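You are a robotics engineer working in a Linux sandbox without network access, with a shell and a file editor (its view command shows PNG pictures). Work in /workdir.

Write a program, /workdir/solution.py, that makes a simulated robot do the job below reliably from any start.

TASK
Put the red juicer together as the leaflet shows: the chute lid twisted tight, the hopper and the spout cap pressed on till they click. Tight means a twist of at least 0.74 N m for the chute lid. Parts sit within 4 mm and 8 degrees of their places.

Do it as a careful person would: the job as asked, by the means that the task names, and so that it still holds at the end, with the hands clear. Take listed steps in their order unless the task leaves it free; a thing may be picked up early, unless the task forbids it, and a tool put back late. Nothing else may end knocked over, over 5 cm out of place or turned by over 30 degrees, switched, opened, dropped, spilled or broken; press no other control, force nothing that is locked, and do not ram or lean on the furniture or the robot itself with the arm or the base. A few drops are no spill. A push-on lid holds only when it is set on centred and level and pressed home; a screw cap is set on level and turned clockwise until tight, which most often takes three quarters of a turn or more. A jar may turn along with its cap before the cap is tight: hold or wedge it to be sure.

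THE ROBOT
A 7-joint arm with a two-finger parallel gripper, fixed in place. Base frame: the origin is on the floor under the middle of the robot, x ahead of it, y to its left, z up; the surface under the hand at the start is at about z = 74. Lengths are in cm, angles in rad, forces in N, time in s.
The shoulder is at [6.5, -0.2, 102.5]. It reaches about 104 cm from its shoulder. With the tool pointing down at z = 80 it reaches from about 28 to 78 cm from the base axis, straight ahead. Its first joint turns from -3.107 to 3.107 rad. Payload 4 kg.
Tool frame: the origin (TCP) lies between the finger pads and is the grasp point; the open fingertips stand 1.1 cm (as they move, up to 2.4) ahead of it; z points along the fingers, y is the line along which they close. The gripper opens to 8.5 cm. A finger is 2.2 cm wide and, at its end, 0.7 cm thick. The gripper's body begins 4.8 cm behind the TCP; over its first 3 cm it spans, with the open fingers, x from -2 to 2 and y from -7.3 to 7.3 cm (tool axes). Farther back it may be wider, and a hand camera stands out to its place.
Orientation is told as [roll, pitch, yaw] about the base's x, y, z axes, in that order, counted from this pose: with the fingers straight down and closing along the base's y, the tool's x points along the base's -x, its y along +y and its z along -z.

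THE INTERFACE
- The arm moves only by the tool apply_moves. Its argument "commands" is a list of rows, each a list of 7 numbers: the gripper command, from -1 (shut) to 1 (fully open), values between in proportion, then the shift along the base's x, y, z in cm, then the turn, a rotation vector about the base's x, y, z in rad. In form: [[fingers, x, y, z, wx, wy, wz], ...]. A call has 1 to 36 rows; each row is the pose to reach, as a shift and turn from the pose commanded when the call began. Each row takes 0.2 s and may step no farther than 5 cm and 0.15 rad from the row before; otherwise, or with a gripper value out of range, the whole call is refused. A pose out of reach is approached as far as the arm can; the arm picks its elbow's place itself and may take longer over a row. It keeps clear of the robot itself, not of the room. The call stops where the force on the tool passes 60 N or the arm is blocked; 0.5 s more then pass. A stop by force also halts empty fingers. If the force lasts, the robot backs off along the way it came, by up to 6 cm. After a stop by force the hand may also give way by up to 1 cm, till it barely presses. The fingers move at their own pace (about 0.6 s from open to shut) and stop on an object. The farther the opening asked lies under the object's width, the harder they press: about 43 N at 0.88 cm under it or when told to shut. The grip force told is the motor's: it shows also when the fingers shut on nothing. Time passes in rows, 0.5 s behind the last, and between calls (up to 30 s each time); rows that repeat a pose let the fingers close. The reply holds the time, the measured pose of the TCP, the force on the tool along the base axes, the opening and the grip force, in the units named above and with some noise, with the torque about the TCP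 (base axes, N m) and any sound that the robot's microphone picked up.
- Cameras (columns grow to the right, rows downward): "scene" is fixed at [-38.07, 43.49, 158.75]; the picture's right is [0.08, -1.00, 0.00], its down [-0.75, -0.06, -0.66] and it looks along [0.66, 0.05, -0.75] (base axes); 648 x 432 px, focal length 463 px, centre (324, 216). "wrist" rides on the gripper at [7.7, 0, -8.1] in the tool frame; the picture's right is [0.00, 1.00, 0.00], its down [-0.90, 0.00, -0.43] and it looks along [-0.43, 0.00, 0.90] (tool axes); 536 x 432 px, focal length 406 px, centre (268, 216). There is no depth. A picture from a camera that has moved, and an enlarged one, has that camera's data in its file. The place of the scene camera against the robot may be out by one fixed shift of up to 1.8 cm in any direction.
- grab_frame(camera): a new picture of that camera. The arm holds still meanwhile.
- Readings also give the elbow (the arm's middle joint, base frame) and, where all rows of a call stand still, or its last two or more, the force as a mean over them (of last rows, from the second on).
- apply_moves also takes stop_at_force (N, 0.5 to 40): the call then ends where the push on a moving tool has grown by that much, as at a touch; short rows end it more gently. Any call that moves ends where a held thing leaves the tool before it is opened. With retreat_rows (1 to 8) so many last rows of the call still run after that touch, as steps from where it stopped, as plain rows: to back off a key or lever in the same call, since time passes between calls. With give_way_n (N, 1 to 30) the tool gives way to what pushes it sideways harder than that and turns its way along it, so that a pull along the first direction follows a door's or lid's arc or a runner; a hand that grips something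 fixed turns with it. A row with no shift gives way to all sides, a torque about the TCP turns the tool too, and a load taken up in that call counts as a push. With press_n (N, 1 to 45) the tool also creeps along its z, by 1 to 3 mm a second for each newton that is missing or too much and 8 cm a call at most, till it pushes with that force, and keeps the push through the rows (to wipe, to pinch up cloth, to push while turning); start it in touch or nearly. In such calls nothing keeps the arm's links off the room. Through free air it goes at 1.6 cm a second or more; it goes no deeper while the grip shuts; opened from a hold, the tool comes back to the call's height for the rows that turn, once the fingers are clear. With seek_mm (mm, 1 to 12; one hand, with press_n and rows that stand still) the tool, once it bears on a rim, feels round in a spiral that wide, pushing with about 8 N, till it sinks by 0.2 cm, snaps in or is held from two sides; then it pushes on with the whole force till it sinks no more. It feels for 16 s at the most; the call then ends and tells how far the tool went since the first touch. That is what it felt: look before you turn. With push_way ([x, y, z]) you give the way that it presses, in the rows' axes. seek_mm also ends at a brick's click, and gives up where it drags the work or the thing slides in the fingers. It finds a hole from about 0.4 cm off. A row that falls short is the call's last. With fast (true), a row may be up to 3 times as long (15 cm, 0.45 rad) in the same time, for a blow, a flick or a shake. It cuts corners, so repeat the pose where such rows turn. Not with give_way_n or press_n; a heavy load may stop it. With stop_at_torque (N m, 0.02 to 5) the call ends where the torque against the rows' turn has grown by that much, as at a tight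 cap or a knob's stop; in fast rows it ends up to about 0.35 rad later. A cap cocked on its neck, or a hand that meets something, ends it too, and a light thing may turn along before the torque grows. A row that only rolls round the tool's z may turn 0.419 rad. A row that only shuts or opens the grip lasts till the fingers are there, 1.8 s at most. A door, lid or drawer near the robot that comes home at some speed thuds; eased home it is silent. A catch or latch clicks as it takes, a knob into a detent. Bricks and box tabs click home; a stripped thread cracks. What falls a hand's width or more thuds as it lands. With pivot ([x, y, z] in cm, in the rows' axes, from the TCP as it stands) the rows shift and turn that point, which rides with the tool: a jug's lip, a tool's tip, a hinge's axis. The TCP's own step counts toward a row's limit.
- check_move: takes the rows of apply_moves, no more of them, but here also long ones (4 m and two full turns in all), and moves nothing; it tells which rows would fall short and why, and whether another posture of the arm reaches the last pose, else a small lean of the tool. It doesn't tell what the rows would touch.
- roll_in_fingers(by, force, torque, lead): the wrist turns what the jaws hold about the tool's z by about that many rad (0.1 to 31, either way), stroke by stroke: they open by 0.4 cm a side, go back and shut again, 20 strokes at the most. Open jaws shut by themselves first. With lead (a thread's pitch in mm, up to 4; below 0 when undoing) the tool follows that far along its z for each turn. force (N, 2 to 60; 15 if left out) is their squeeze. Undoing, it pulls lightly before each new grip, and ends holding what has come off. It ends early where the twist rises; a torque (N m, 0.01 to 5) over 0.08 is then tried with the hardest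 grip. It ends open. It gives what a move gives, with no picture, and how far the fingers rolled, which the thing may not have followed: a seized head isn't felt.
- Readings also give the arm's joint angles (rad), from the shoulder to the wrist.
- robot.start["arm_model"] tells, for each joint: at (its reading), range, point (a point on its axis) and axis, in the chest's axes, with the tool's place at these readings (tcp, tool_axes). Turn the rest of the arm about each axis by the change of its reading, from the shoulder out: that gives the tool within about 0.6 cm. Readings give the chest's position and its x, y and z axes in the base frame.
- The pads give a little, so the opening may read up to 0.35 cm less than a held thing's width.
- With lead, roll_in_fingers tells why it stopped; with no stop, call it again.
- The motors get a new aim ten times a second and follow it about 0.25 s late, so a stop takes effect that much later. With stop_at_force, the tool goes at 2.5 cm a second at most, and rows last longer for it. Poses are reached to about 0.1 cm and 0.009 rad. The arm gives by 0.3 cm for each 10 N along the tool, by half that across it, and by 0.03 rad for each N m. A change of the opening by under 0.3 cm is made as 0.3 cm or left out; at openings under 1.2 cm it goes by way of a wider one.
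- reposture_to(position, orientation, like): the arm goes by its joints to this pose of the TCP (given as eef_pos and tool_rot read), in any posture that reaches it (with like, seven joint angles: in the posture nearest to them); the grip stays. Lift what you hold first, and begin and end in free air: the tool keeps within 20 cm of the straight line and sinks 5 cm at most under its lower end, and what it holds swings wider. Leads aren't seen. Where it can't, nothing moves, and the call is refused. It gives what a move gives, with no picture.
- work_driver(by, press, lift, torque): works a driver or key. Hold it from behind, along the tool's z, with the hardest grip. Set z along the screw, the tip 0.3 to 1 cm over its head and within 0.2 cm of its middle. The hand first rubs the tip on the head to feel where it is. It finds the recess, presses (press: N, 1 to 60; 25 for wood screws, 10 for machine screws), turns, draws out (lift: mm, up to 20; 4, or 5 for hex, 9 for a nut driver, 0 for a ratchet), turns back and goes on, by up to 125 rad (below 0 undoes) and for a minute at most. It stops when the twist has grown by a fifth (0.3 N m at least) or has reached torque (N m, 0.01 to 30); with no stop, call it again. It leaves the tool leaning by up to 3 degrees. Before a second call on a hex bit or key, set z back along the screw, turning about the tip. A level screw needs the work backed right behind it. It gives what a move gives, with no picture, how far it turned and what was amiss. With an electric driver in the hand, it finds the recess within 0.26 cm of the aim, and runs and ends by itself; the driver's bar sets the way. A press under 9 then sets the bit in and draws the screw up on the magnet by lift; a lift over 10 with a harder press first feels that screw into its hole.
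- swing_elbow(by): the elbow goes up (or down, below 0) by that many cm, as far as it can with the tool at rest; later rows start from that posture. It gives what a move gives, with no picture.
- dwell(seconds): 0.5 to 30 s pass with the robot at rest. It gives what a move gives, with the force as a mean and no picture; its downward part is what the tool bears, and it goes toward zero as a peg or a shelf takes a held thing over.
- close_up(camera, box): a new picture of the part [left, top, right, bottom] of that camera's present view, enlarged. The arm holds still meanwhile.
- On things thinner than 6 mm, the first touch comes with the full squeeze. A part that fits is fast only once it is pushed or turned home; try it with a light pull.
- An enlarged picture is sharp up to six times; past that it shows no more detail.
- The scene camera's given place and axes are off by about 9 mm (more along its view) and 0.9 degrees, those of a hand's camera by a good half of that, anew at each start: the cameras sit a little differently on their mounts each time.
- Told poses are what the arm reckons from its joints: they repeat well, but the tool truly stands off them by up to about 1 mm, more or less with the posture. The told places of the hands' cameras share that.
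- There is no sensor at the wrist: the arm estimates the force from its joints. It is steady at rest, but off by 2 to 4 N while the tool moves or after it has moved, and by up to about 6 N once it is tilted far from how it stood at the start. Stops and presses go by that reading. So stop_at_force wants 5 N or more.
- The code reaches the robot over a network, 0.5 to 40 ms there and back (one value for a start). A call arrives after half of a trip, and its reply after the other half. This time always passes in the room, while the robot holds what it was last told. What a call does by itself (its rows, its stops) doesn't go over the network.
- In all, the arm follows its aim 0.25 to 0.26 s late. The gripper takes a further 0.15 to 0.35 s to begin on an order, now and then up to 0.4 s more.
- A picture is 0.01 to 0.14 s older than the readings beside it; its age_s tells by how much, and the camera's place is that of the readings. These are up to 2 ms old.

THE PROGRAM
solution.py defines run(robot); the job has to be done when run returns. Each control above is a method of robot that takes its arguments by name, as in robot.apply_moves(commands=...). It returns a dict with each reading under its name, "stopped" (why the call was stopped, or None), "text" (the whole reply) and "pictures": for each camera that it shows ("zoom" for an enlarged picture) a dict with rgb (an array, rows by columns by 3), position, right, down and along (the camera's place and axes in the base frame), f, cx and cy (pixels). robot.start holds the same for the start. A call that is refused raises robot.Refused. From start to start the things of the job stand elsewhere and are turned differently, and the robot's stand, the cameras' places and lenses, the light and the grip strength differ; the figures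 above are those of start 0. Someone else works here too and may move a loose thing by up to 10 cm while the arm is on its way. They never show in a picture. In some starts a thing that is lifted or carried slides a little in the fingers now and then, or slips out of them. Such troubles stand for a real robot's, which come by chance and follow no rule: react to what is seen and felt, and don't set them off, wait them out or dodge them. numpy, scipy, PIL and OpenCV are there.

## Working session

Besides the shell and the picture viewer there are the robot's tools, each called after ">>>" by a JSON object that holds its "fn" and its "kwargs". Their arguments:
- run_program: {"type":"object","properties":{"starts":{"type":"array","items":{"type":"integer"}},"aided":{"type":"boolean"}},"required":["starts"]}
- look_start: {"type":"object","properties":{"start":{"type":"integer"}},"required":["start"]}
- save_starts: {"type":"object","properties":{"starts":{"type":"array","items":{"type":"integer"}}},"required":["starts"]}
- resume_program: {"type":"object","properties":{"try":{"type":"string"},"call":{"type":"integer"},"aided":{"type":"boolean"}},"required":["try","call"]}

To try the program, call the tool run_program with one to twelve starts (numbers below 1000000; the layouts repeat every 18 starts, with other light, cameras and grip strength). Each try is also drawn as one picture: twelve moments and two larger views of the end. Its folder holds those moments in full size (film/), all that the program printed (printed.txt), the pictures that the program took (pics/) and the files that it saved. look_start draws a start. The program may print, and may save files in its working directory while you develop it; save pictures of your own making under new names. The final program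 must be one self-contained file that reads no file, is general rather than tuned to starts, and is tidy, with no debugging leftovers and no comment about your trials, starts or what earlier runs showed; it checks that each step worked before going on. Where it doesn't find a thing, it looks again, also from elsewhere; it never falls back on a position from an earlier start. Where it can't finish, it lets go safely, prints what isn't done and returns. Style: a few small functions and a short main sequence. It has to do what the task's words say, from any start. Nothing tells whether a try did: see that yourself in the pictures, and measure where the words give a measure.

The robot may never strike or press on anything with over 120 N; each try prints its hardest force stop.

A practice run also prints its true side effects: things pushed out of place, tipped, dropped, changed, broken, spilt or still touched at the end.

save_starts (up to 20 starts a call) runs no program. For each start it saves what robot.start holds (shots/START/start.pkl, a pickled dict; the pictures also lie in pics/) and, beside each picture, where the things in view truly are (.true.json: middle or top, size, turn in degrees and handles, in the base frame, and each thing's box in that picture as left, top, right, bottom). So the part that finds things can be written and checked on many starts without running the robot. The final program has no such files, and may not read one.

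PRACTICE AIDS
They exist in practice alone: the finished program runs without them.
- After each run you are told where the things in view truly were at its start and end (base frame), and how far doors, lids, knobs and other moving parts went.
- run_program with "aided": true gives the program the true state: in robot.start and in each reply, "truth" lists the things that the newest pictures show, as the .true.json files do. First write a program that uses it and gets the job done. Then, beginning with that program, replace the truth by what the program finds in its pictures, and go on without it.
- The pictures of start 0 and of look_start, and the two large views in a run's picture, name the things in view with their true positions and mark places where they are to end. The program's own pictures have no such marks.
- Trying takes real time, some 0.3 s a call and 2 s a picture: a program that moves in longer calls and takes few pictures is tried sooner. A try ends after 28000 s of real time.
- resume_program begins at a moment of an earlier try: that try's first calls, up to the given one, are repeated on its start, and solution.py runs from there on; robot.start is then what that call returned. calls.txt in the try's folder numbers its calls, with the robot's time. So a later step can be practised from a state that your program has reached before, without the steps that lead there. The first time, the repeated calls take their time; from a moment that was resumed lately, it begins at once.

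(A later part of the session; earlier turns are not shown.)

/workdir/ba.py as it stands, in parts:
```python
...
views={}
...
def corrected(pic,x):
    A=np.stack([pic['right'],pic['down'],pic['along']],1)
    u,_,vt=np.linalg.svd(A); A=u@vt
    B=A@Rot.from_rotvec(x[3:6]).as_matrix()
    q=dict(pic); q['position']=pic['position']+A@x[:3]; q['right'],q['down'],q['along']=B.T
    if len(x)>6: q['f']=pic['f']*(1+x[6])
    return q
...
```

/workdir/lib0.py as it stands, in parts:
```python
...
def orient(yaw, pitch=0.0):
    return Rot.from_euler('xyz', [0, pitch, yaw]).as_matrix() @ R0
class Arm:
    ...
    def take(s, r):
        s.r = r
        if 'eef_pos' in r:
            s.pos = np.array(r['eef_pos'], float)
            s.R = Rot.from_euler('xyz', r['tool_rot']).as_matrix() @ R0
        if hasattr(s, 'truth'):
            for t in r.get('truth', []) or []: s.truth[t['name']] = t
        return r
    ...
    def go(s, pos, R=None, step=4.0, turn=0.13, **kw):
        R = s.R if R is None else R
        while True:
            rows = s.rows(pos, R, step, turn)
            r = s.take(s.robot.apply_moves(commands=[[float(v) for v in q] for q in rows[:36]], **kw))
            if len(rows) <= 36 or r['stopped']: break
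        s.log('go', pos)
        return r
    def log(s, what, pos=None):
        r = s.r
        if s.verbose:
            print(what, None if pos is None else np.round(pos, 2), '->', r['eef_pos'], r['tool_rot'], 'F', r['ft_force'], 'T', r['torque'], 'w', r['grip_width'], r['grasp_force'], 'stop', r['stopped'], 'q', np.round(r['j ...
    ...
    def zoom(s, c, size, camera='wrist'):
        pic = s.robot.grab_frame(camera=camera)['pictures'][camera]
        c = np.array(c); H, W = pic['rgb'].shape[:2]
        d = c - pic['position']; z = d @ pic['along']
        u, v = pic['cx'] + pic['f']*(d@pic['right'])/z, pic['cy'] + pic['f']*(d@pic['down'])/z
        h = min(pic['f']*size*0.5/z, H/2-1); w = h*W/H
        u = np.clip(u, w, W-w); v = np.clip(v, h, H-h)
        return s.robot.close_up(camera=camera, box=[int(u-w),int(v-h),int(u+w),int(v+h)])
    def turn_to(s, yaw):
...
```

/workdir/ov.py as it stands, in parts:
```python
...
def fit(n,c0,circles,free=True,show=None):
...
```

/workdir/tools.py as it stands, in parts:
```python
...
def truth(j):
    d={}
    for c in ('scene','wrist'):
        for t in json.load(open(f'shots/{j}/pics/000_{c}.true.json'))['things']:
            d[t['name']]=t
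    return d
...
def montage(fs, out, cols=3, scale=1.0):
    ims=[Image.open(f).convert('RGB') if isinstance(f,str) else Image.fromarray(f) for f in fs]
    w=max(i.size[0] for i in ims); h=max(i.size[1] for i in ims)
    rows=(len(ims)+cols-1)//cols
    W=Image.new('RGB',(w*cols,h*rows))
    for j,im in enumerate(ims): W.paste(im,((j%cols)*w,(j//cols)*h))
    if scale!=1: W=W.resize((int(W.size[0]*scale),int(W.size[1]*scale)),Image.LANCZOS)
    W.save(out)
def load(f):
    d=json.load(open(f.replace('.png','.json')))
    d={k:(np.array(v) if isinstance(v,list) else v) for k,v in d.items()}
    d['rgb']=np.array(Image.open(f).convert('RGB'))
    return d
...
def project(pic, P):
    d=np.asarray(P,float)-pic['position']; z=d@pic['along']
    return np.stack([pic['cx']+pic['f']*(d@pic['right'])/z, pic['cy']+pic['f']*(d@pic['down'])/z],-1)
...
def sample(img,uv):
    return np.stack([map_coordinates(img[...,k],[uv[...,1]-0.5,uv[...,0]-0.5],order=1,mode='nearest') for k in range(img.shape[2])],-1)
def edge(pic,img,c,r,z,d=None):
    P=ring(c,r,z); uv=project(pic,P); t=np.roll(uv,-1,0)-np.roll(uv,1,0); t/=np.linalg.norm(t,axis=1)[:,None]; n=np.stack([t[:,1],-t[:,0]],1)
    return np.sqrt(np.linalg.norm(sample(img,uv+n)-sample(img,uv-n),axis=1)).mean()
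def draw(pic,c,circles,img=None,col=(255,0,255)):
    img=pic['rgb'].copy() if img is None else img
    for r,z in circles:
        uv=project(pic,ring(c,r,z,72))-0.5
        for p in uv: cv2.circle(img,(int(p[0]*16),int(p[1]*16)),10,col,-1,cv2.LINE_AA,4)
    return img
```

View /workdir/pics/m0.png

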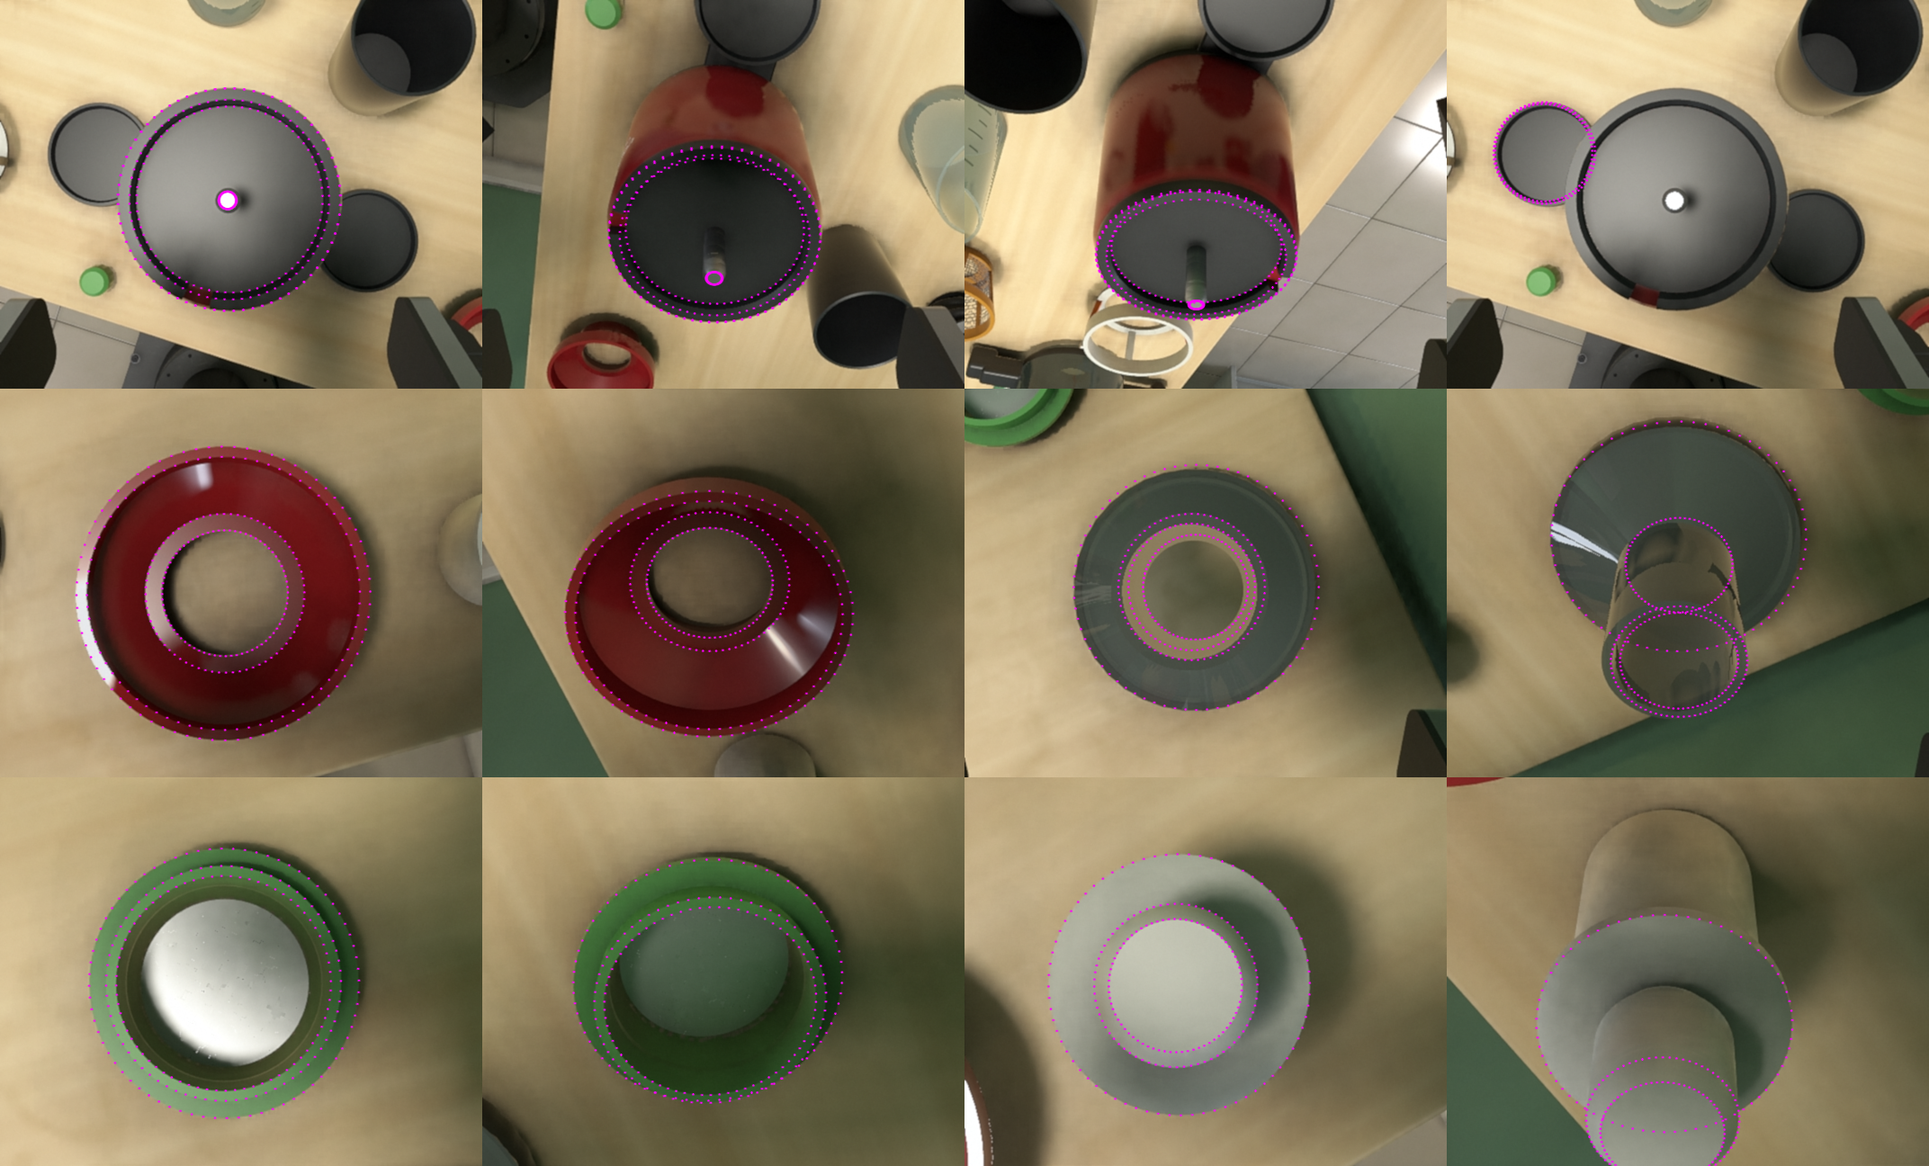

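```bash
cd /workdir && cat > exp.py <<'EOF'
def run(robot):
    a = Arm(robot)
    a.go([14,52,100], orient(0.0))
    a.zoom(a.pos+[0,0,12], 40, 'scene'); a.zoom(a.pos+[0,0,2], 16, 'scene')
    a.grip=-1; a.take(robot.apply_moves(commands=[[-1,0,0,0,0,0,0]])); a.log('shut')
    a.zoom(a.pos+[0,0,2], 16, 'scene')
    a.turn_to(-1.45)
    a.zoom(a.pos+[0,0,12], 40, 'scene'); a.zoom(a.pos+[0,0,2], 16, 'scene')
    robot.grab_frame(camera='wrist')
    for g in (-0.8,-0.5,0,0.5,1):
        a.grip=g; a.take(robot.apply_moves(commands=[[g,0,0,0,0,0,0]])); a.log('grip',[g])
    for k in range(3):
        p=np.array([20+5*k,50-3*k,100.]); R=orient(-1.6-0.1*k,0.1*k)
        for i in range(4): a.go(p,R)
        a.take(robot.dwell(seconds=1)); a.log('dwell')
    print(robot.check_move(commands=[[1,60,0,0,0,0,0]]))
EOF
cat lib0.py exp.py > solution.py
```

```text
(no output)
```

>>> {"fn": "run_program", "kwargs": {"starts": [1], "aided": true}}

```text
start 1: the program ran to its end; ended at 27 s after 35 calls; force stops 0; side effects: none; picture: runs/009_start1/film.png
truly, at the start (base frame, cm): motor base middle [26.4, 46.9, 82.2], turned -46.0 degrees; juice beaker middle [29.3, 65.8, 78.8], turned 81.0 degrees; pulp beaker middle [43.7, 59.2, 78.8], turned 58.0 degrees; froth sieve middle [48.9, 37.0, 75.5], turned -53.0 degrees; shaft seal middle [48.5, 10.8, 74.7], turned -133.0 degrees; juicing bowl middle [0.0, 75.2, 77.6], turned 46.0 degrees; wiper cage middle [4.0, 58.1, 76.5], turned 38.0 degrees; cone strainer middle [16.4, 71.8, 76.8], turned -16.0 degrees; screw auger middle [59.4, 45.7, 78.4], turned 117.0 degrees; food pusher middle [44.8, 16.0, 79.6], turned -129.0 degrees; spout cap middle [8.5, 50.0, 75.0], turned 54.0 degrees; chute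 lid middle [55.1, 23.5, 79.6], turned 43.0 degrees; feed hopper middle [40.4, 27.5, 76.2], turned 42.0 degrees
truly, at the end (base frame, cm): motor base middle [26.4, 46.9, 82.2], turned -46.0 degrees; juice beaker middle [29.3, 65.8, 78.8], turned 81.0 degrees; pulp beaker middle [43.7, 59.2, 78.8], turned 58.0 degrees; froth sieve middle [48.9, 37.0, 75.5], turned -53.0 degrees; shaft seal middle [48.5, 10.8, 74.7], turned -133.0 degrees; juicing bowl middle [0.0, 75.2, 77.6], turned 46.0 degrees; wiper cage middle [4.0, 58.1, 76.5], turned 38.0 degrees; cone strainer middle [16.4, 71.8, 76.8], turned -16.0 degrees; screw auger middle [59.4, 45.7, 78.4], turned 117.0 degrees; food pusher middle [44.8, 16.0, 79.6], turned -129.0 degrees; spout cap middle [8.5, 50.0, 75.0], turned 54.0 degrees; chute lid middle [55.1, 23.5, 79.6], turned 43.0 degrees; feed hopper middle [40.4, 27.5, 76.2], turned 42.0 degrees
4  0.86  1.6  -0.48  1.1   0.7 ] t 24.3
go [ 30.  44. 100.] -> [29.97, 44.03, 100.02] [-0.005, 0.208, -1.798] F [1.9, -0.3, -1.8] T [0.05, 0.17, 0.08] w 8.48 0.1 stop None q [ 1.61  0.44  0.86  1.61 -0.49  1.1   0.72] t 25.1
dwell None -> [29.98, 44.02, 100.03] [-0.005, 0.208, -1.798] F [1.8, -0.3, -1.8] T [0.06, 0.17, 0.1] w 8.48 0.1 stop None q [ 1.61  0.44  0.86  1.61 -0.49  1.1   0.72] t 26.6
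{'stopped': None, 'text': 'would fall short: row 1 (row 1: joint 4 at its end (1 is at the shoulder); short by 26.0 cm and 0.0 rad; no clear posture reaches the last pose from here)', 'would fall short': 'row 1 (row 1: joint 4 at its end (1 is at the shoulder); short by 26.0 cm and 0.0 rad; no clear posture reaches the last pose from here)', 'truth': [{'name': 'motor base', 'centre': [26.4, 46.9, 82.2], 'size': [32.2, 14.0, 16.5], 'yaw': -46.0, 'tilt': 0, 'foot_top_z': [74.0, 90.5]}, {'name': 'juice beaker', 'centre': [29.3, 65.8, 78.8], 'size': [8.0, 7.8, 9.5], 'yaw': 81.0, 'tilt': 0, 'foot_top_z': [74.0, 83.5]}, {'name': 'pulp beaker', 'centre': [43.7, 59.2, 78.8], 'size': [8.0, 7.8, 9.5], 'yaw': 58.0, 'tilt': 0, 'foot_top_z': [74.0, 83.5]}, {'name': 'froth sieve', 'centre': [48.9, 37.0, 75.5], 'size': [8.4, 8.4, 3.1], 'yaw': -53.0, 'tilt': 0, 'foot_top_z': [74.0, 77.1]}, {'name': 'shaft seal', 'centre': [48.5, 10.8, 74.7], 'size': [3.2, 3.0, 1.4], 'yaw': -133.0, 'tilt': 0, 'foot_top_z': [74.0, 75.4]}, {'name': 'juicing bowl', 'centre': [0.0, 75.2, 77.6], 'size': [23.2, 12.1, 7.2], 'yaw': 46.0, 'tilt': 0, 'foot_top_z': [74.0, 81.2]}, {'name': 'wiper cage', 'centre': [4.0, 58.1, 76.5], 'size': [10.7, 10.7, 5.0], 'yaw': 38.0, 'tilt': 0, 'foot_top_z': [74.0, 79.0]}, {'name': 'cone strainer', 'centre': [16.4, 71.8, 76.8], 'size': [8.9, 8.9, 5.6], 'yaw': -16.0, 'tilt': 0, 'foot_top_z': [74.0, 79.6]}, {'name': 'screw auger', 'centre': [59.4, 45.7, 78.4], 'size': [7.5, 7.5, 8.8], 'yaw': 117.0, 'tilt': 0, 'foot_top_z': [74.0, 82.8]}, {'name': 'food pusher', 'centre': [44.8, 16.0, 79.6], 'size': [5.6, 5.6, 11.2], 'yaw': -129.0, 'tilt': 0, 'foot_top_z': [74.0, 85.2]}, {'name': 'spout cap', 'centre': [8.5, 50.0, 75.0], 'size': [2.4, 2.4, 2.1], 'yaw': 54.0, 'tilt': 0, 'foot_top_z':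 [74.0, 76.1]}, {'name': 'chute lid', 'centre': [55.1, 23.5, 79.6], 'size': [12.5, 12.5, 11.2], 'yaw': 43.0, 'tilt': 0, 'foot_top_z': [74.0, 85.2]}, {'name': 'feed hopper', 'centre': [40.4, 27.5, 76.2], 'size': [9.9, 9.9, 4.4], 'yaw': 42.0, 'tilt': 0, 'foot_top_z': [74.0, 78.4]}], 'pictures': {}}
```

```bash
cd /workdir && cut -c1-200 runs/009_start1/printed.txt | head -12; ls runs; python3 -c "
from tools import *
d=sorted(glob.glob('runs/*_start1'))[-1]
fs=sorted(glob.glob(d+'/pics/*zoom.png'))
montage(fs+[sorted(glob.glob(d+'/pics/*wrist.png'))[-1]],'pics/m0.png')
"
```

```text
go [ 14  52 100] -> [13.96, 52.02, 99.93] [-0.005, -0.002, 0.0] F [-0.7, 0.1, -1.9] T [0.04, -0.09, -0.02] w 8.52 0.0 stop None q [ 1.16  0.6  -0.47  1.24  0.27  1.36  1.52] t 3.0
shut None -> [14.0, 51.97, 99.95] [-0.002, 0.0, 0.0] F [-0.4, 0.3, -1.9] T [0.01, -0.02, -0.04] w 0.0 23.5 stop None q [ 1.16  0.6  -0.47  1.24  0.27  1.36  1.53] t 4.7
turn None -> [13.98, 51.98, 100.04] [0.0, 0.002, -1.454] F [0.0, 0.4, -3.0] T [-0.06, -0.09, 0.01] w 0.0 23.1 stop None q [ 1.83  0.62  0.76  1.28 -0.42  1.4   0.59] t 6.4
grip [-0.8] -> [13.97, 51.99, 100.0] [0.002, 0.0, -1.45] F [-0.2, 0.1, -2.8] T [-0.05, -0.12, 0.02] w 0.8 0.1 stop None q [ 1.83  0.62  0.75  1.28 -0.41  1.4   0.59] t 7.8
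grip [-0.5] -> [13.97, 51.99, 100.0] [0.002, 0.0, -1.45] F [-0.2, 0.1, -2.8] T [-0.05, -0.12, 0.03] w 2.08 0.0 stop None q [ 1.83  0.62  0.75  1.28 -0.41  1.4   0.59] t 8.9
grip [0] -> [13.97, 51.99, 100.0] [0.002, 0.0, -1.45] F [-0.1, 0.1, -2.8] T [-0.05, -0.1, 0.01] w 4.28 0.0 stop None q [ 1.83  0.62  0.75  1.28 -0.41  1.4   0.59] t 10.1
grip [0.5] -> [13.97, 51.99, 99.99] [0.002, 0.0, -1.45] F [-0.2, 0.2, -2.7] T [-0.06, -0.11, 0.01] w 6.4 0.1 stop None q [ 1.83  0.62  0.75  1.28 -0.41  1.4   0.59] t 11.2
grip [1] -> [13.97, 51.99, 100.0] [0.002, 0.0, -1.45] F [-0.2, 0.2, -2.8] T [-0.08, -0.11, 0.02] w 8.48 0.1 stop None q [ 1.83  0.62  0.75  1.28 -0.41  1.4   0.59] t 12.3
go [ 20.  50. 100.] -> [20.03, 50.02, 100.01] [-0.005, 0.0, -1.602] F [0.3, 1.2, -2.4] T [-0.27, 0.04, -0.03] w 8.48 0.0 stop None q [ 1.72  0.61  0.77  1.3  -0.42  1.4   0.57] t 13.3
go [ 20.  50. 100.] -> [19.96, 50.01, 99.96] [-0.002, 0.0, -1.602] F [0.2, 0.6, -1.2] T [-0.12, -0.02, 0.0] w 8.48 0.1 stop None q [ 1.74  0.61  0.8   1.31 -0.44  1.4   0.58] t 14.1
go [ 20.  50. 100.] -> [20.01, 49.97, 100.0] [0.005, 0.0, -1.592] F [-0.1, 1.6, -1.5] T [-0.25, -0.06, -0.02] w 8.48 0.1 stop None q [ 1.74  0.61  0.8   1.31 -0.43  1.4   0.59] t 14.9
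go [ 20.  50. 100.] -> [20.0, 49.98, 100.03] [0.005, 0.0, -1.602] F [-0.2, 1.3, -1.1] T [-0.2, -0.06, -0.03] w 8.48 0.0 stop None q [ 1.74  0.61  0.8   1.31 -0.43  1.4   0.58] t 15.6
002_start0
003_start0
004_start0
005_start0
006_start2
007_start0
009_start1
```

View /workdir/pics/m0.png

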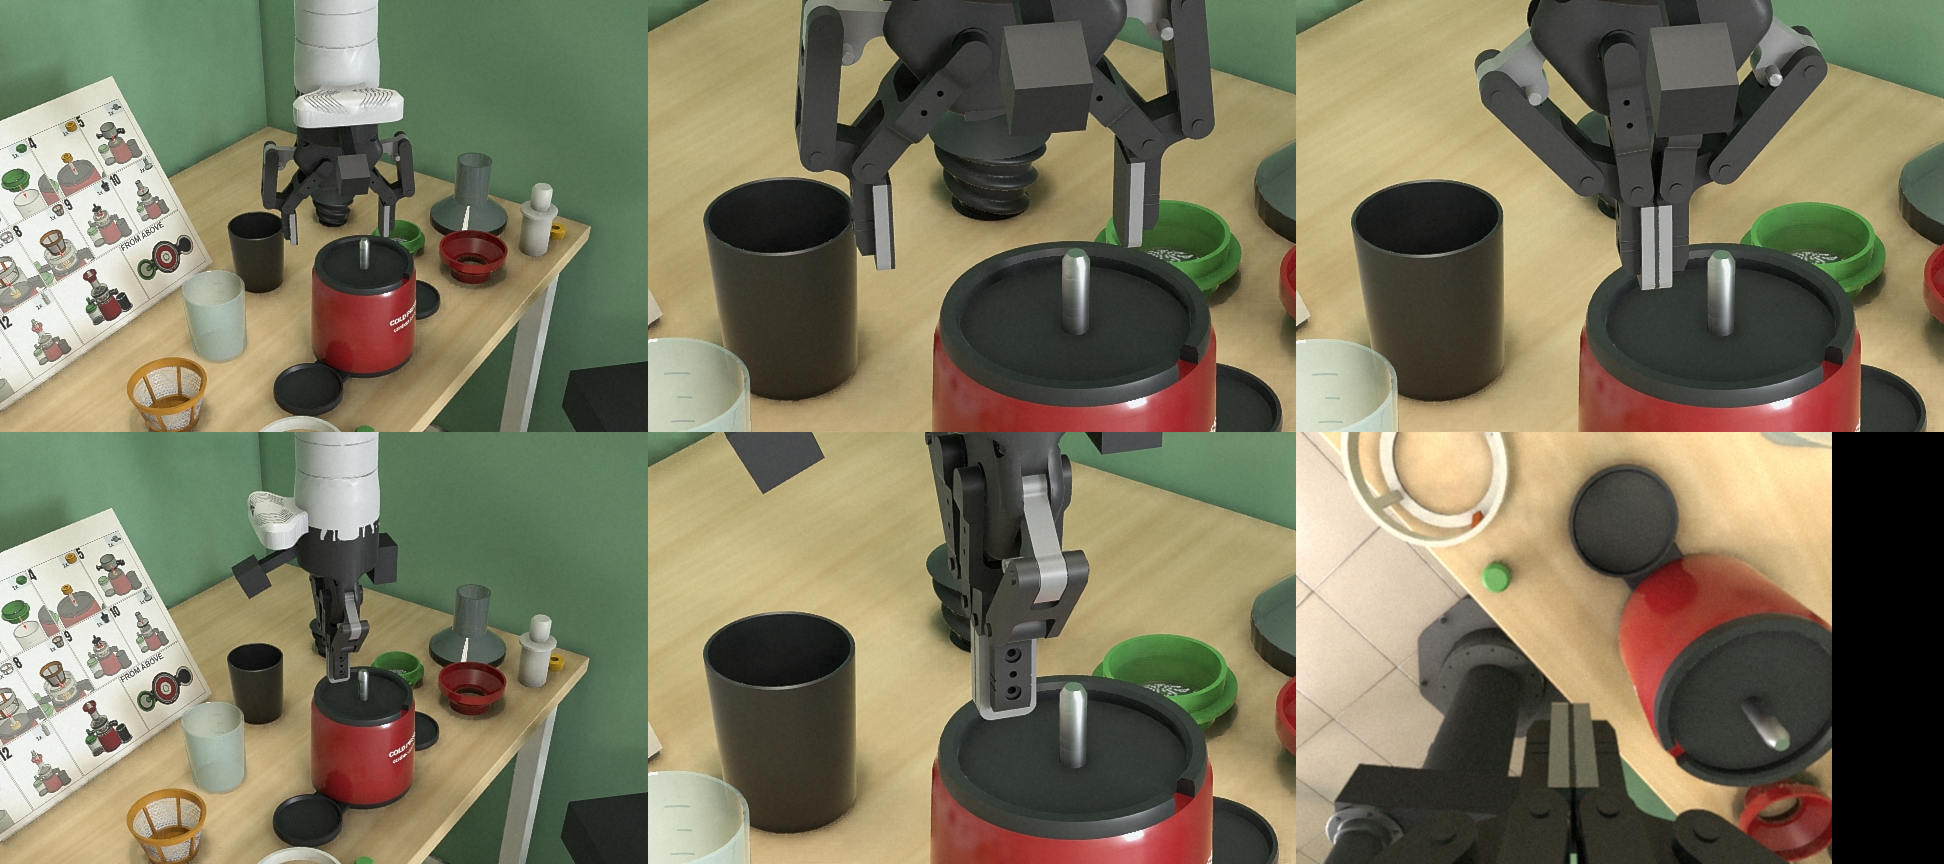

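```bash
cd /workdir && cat > ortho.py <<'EOF'
from tools import *
ims=[]
for j in range(18):
    s=pickle.load(open(f'shots/{j}/start.pkl','rb')); p={k:np.array(v) for k,v in s['pictures']['scene'].items()}
    b=truth(j)['motor base']; a=np.radians(b['yaw']); ex=np.array([np.cos(a),np.sin(a),0]); ey=np.array([-np.sin(a),np.cos(a),0])
    X,Y=np.meshgrid(np.arange(-60,60,0.25),np.arange(65,-25,-0.25))
    P=np.array([*b['centre'][:2],74])+X[...,None]*ex+Y[...,None]*ey
    im=sample(p['rgb'].astype(float),project(p,P)).astype(np.uint8).copy()
    for x in range(-50,60,10): cv2.line(im,(int((x+60)*4),0),(int((x+60)*4),360),(255,255,255) if x else (255,0,0),1) if x in (0,40,50) else None
    for y in (-10,0,30,40): cv2.line(im,(0,int((65-y)*4)),(480,int((65-y)*4)),(255,255,255),1)
    ims.append(im)
montage(ims[:16],'pics/m0.png',4)
EOF
python3 ortho.py
```

```text
(no output)
```

View /workdir/pics/m0.png

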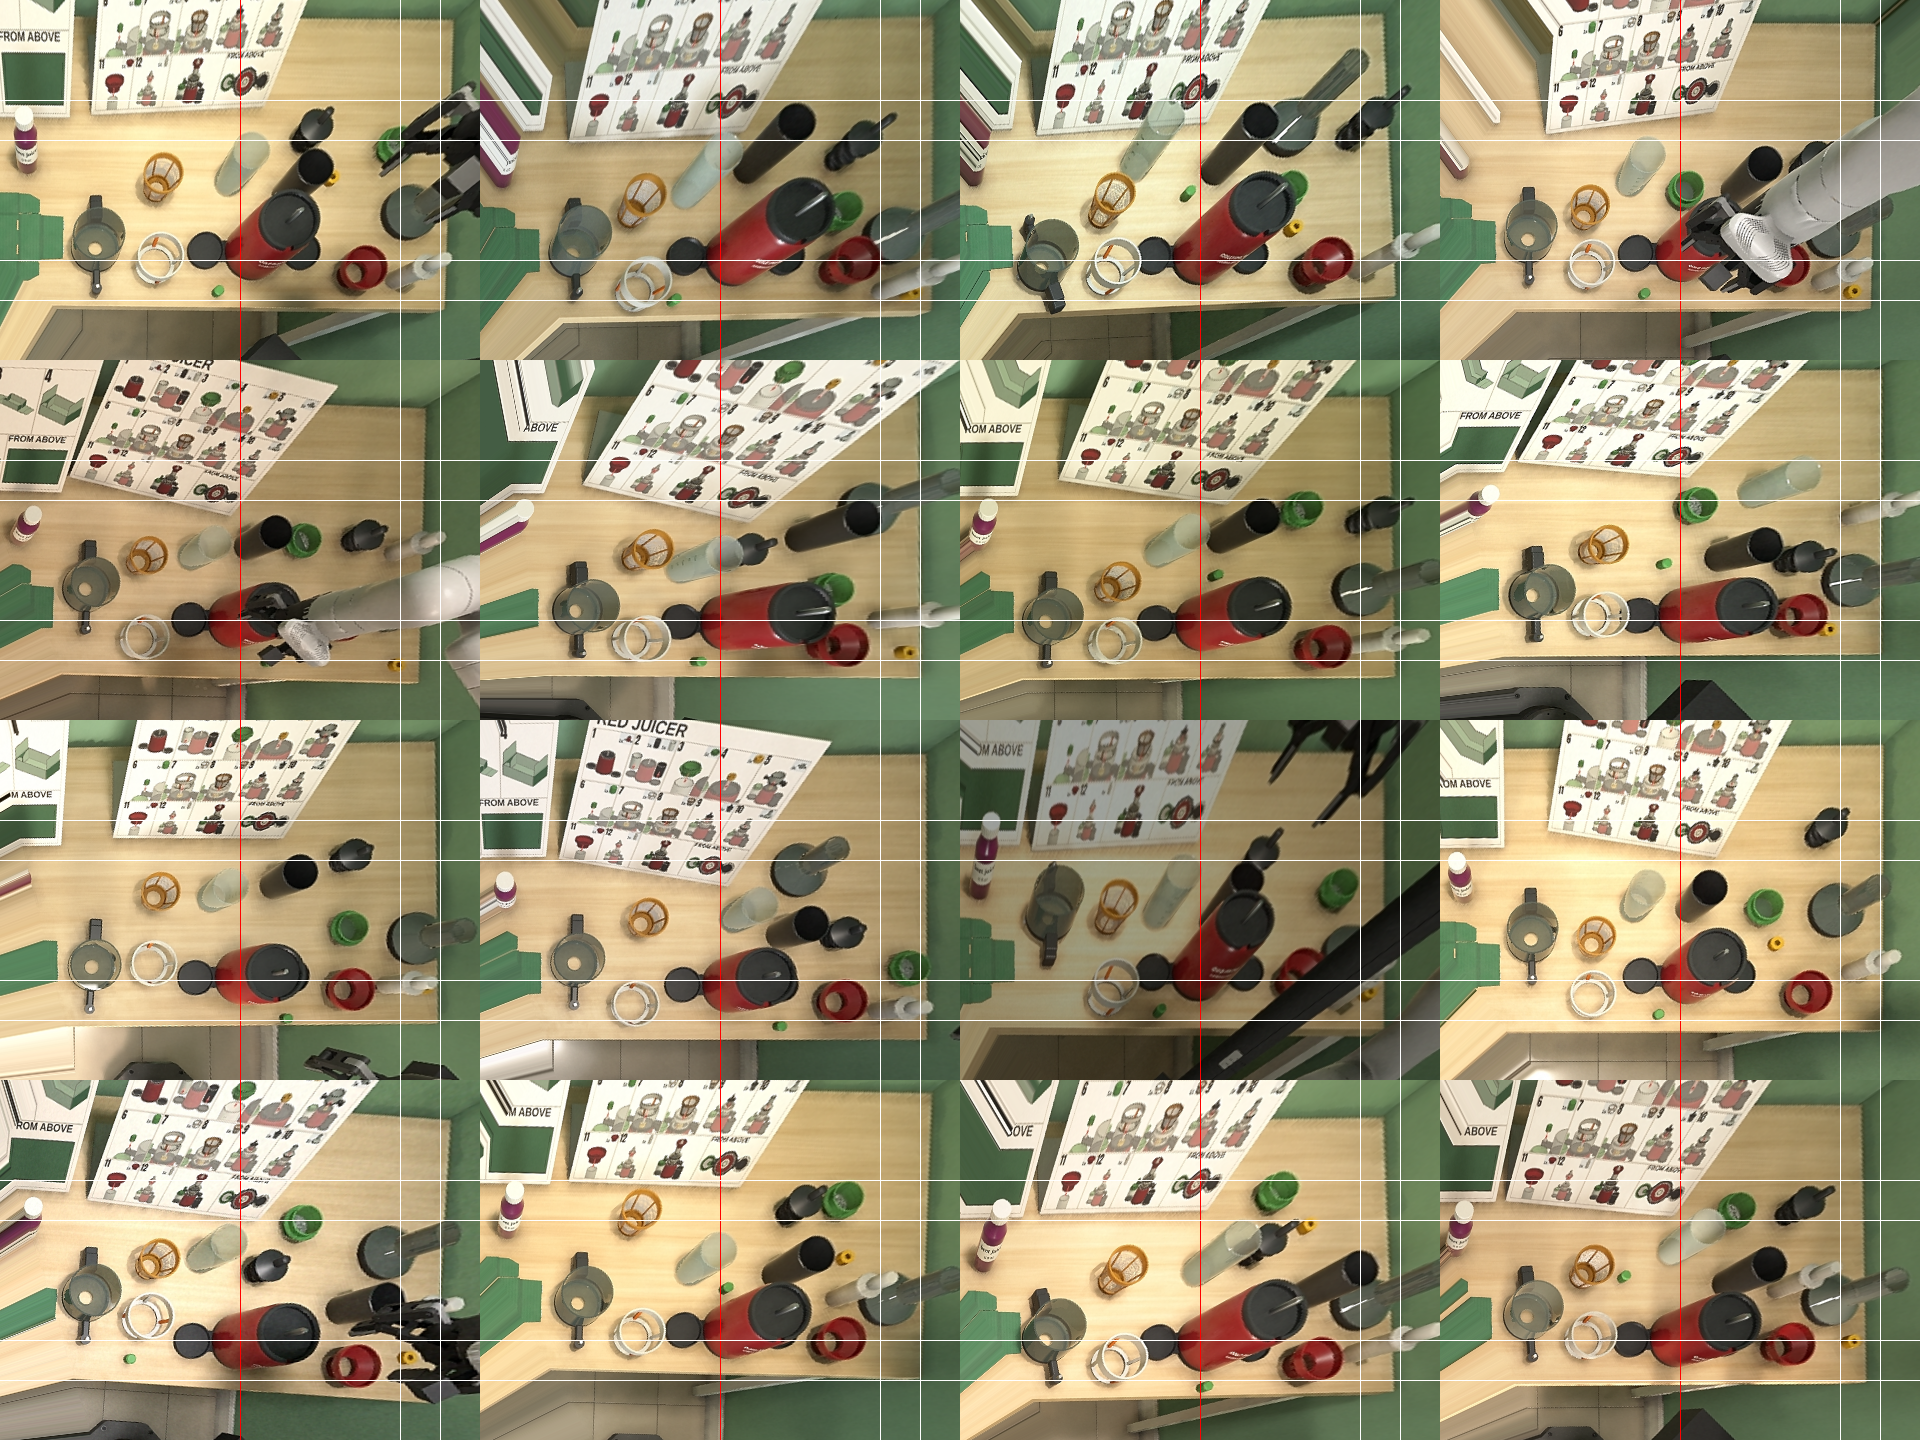

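```bash
cd /workdir && cat > ov2.py <<'EOF'
from ov import *
def search(n,c0,rs,zs,span=0.8,step=0.1):
    vs=[corrected(p,x) for p in views[n]]
    out=[]
    for dx in np.arange(-span,span+.01,step):
        for dy in np.arange(-span,span+.01,step):
            for z in zs:
                for r in rs:
                    out.append((sum(edge(p,p['img'],np.add(c0,(dx,dy)),r,74+z) for p in vs),c0[0]+dx,c0[1]+dy,r,z))
    out.sort(reverse=True); return out[0]
ax=np.array([-1.35,67.25]); e=np.array([np.cos(np.radians(46)),np.sin(np.radians(46))])
a=search('juicing bowl',ax-10.3*e,[0.35],np.arange(4,6.6,0.2),0.6); print(a,np.linalg.norm(a[1:3]-ax))
b=search('juicing bowl',np.array(a[1:3]),np.arange(1,1.4,0.05),np.arange(3,5.1,0.1),0.1); print(b)
ims=[]
for p in views['juicing bowl']:
    p=corrected(p,x)
    im=draw(p,a[1:3],[(a[3],74+a[4])]); im=draw(p,b[1:3],[(b[3],74+b[4])],im); im=draw(p,ax,[(5.9,81.2),(5.58,81.2),(1.73,75.1),(5.6,75.1)],im); ims.append(im)
bb=np.array([25.92,39.87]); e=np.array([.7071,-.7071])
for s in (-1,1):
    print(fit('motor base',bb+s*11.9*e,[(4.2,1.15)]) and '')
montage(ims,'pics/m0.png',2,1.5)
EOF
python3 ov2.py
```

```text
(np.float64(31.85369634144897), np.float64(-8.504981215727673), np.float64(59.740800056511894), 0.35, np.float64(4.2)) 10.37216660050819
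(np.float64(26.165941967045846), np.float64(-8.504981215727673), np.float64(59.740800056511894), np.float64(1.2000000000000002), np.float64(3.0))
motor base [(4.3, 1.1)] [array([17.73, 48.29]), array([17.83, 48.6 ]), array([17.54, 48.08])]

motor base [(4.3, 1.0)] [array([34.22, 31.62]), array([34.47, 31.27]), array([34.05, 31.41])]
```

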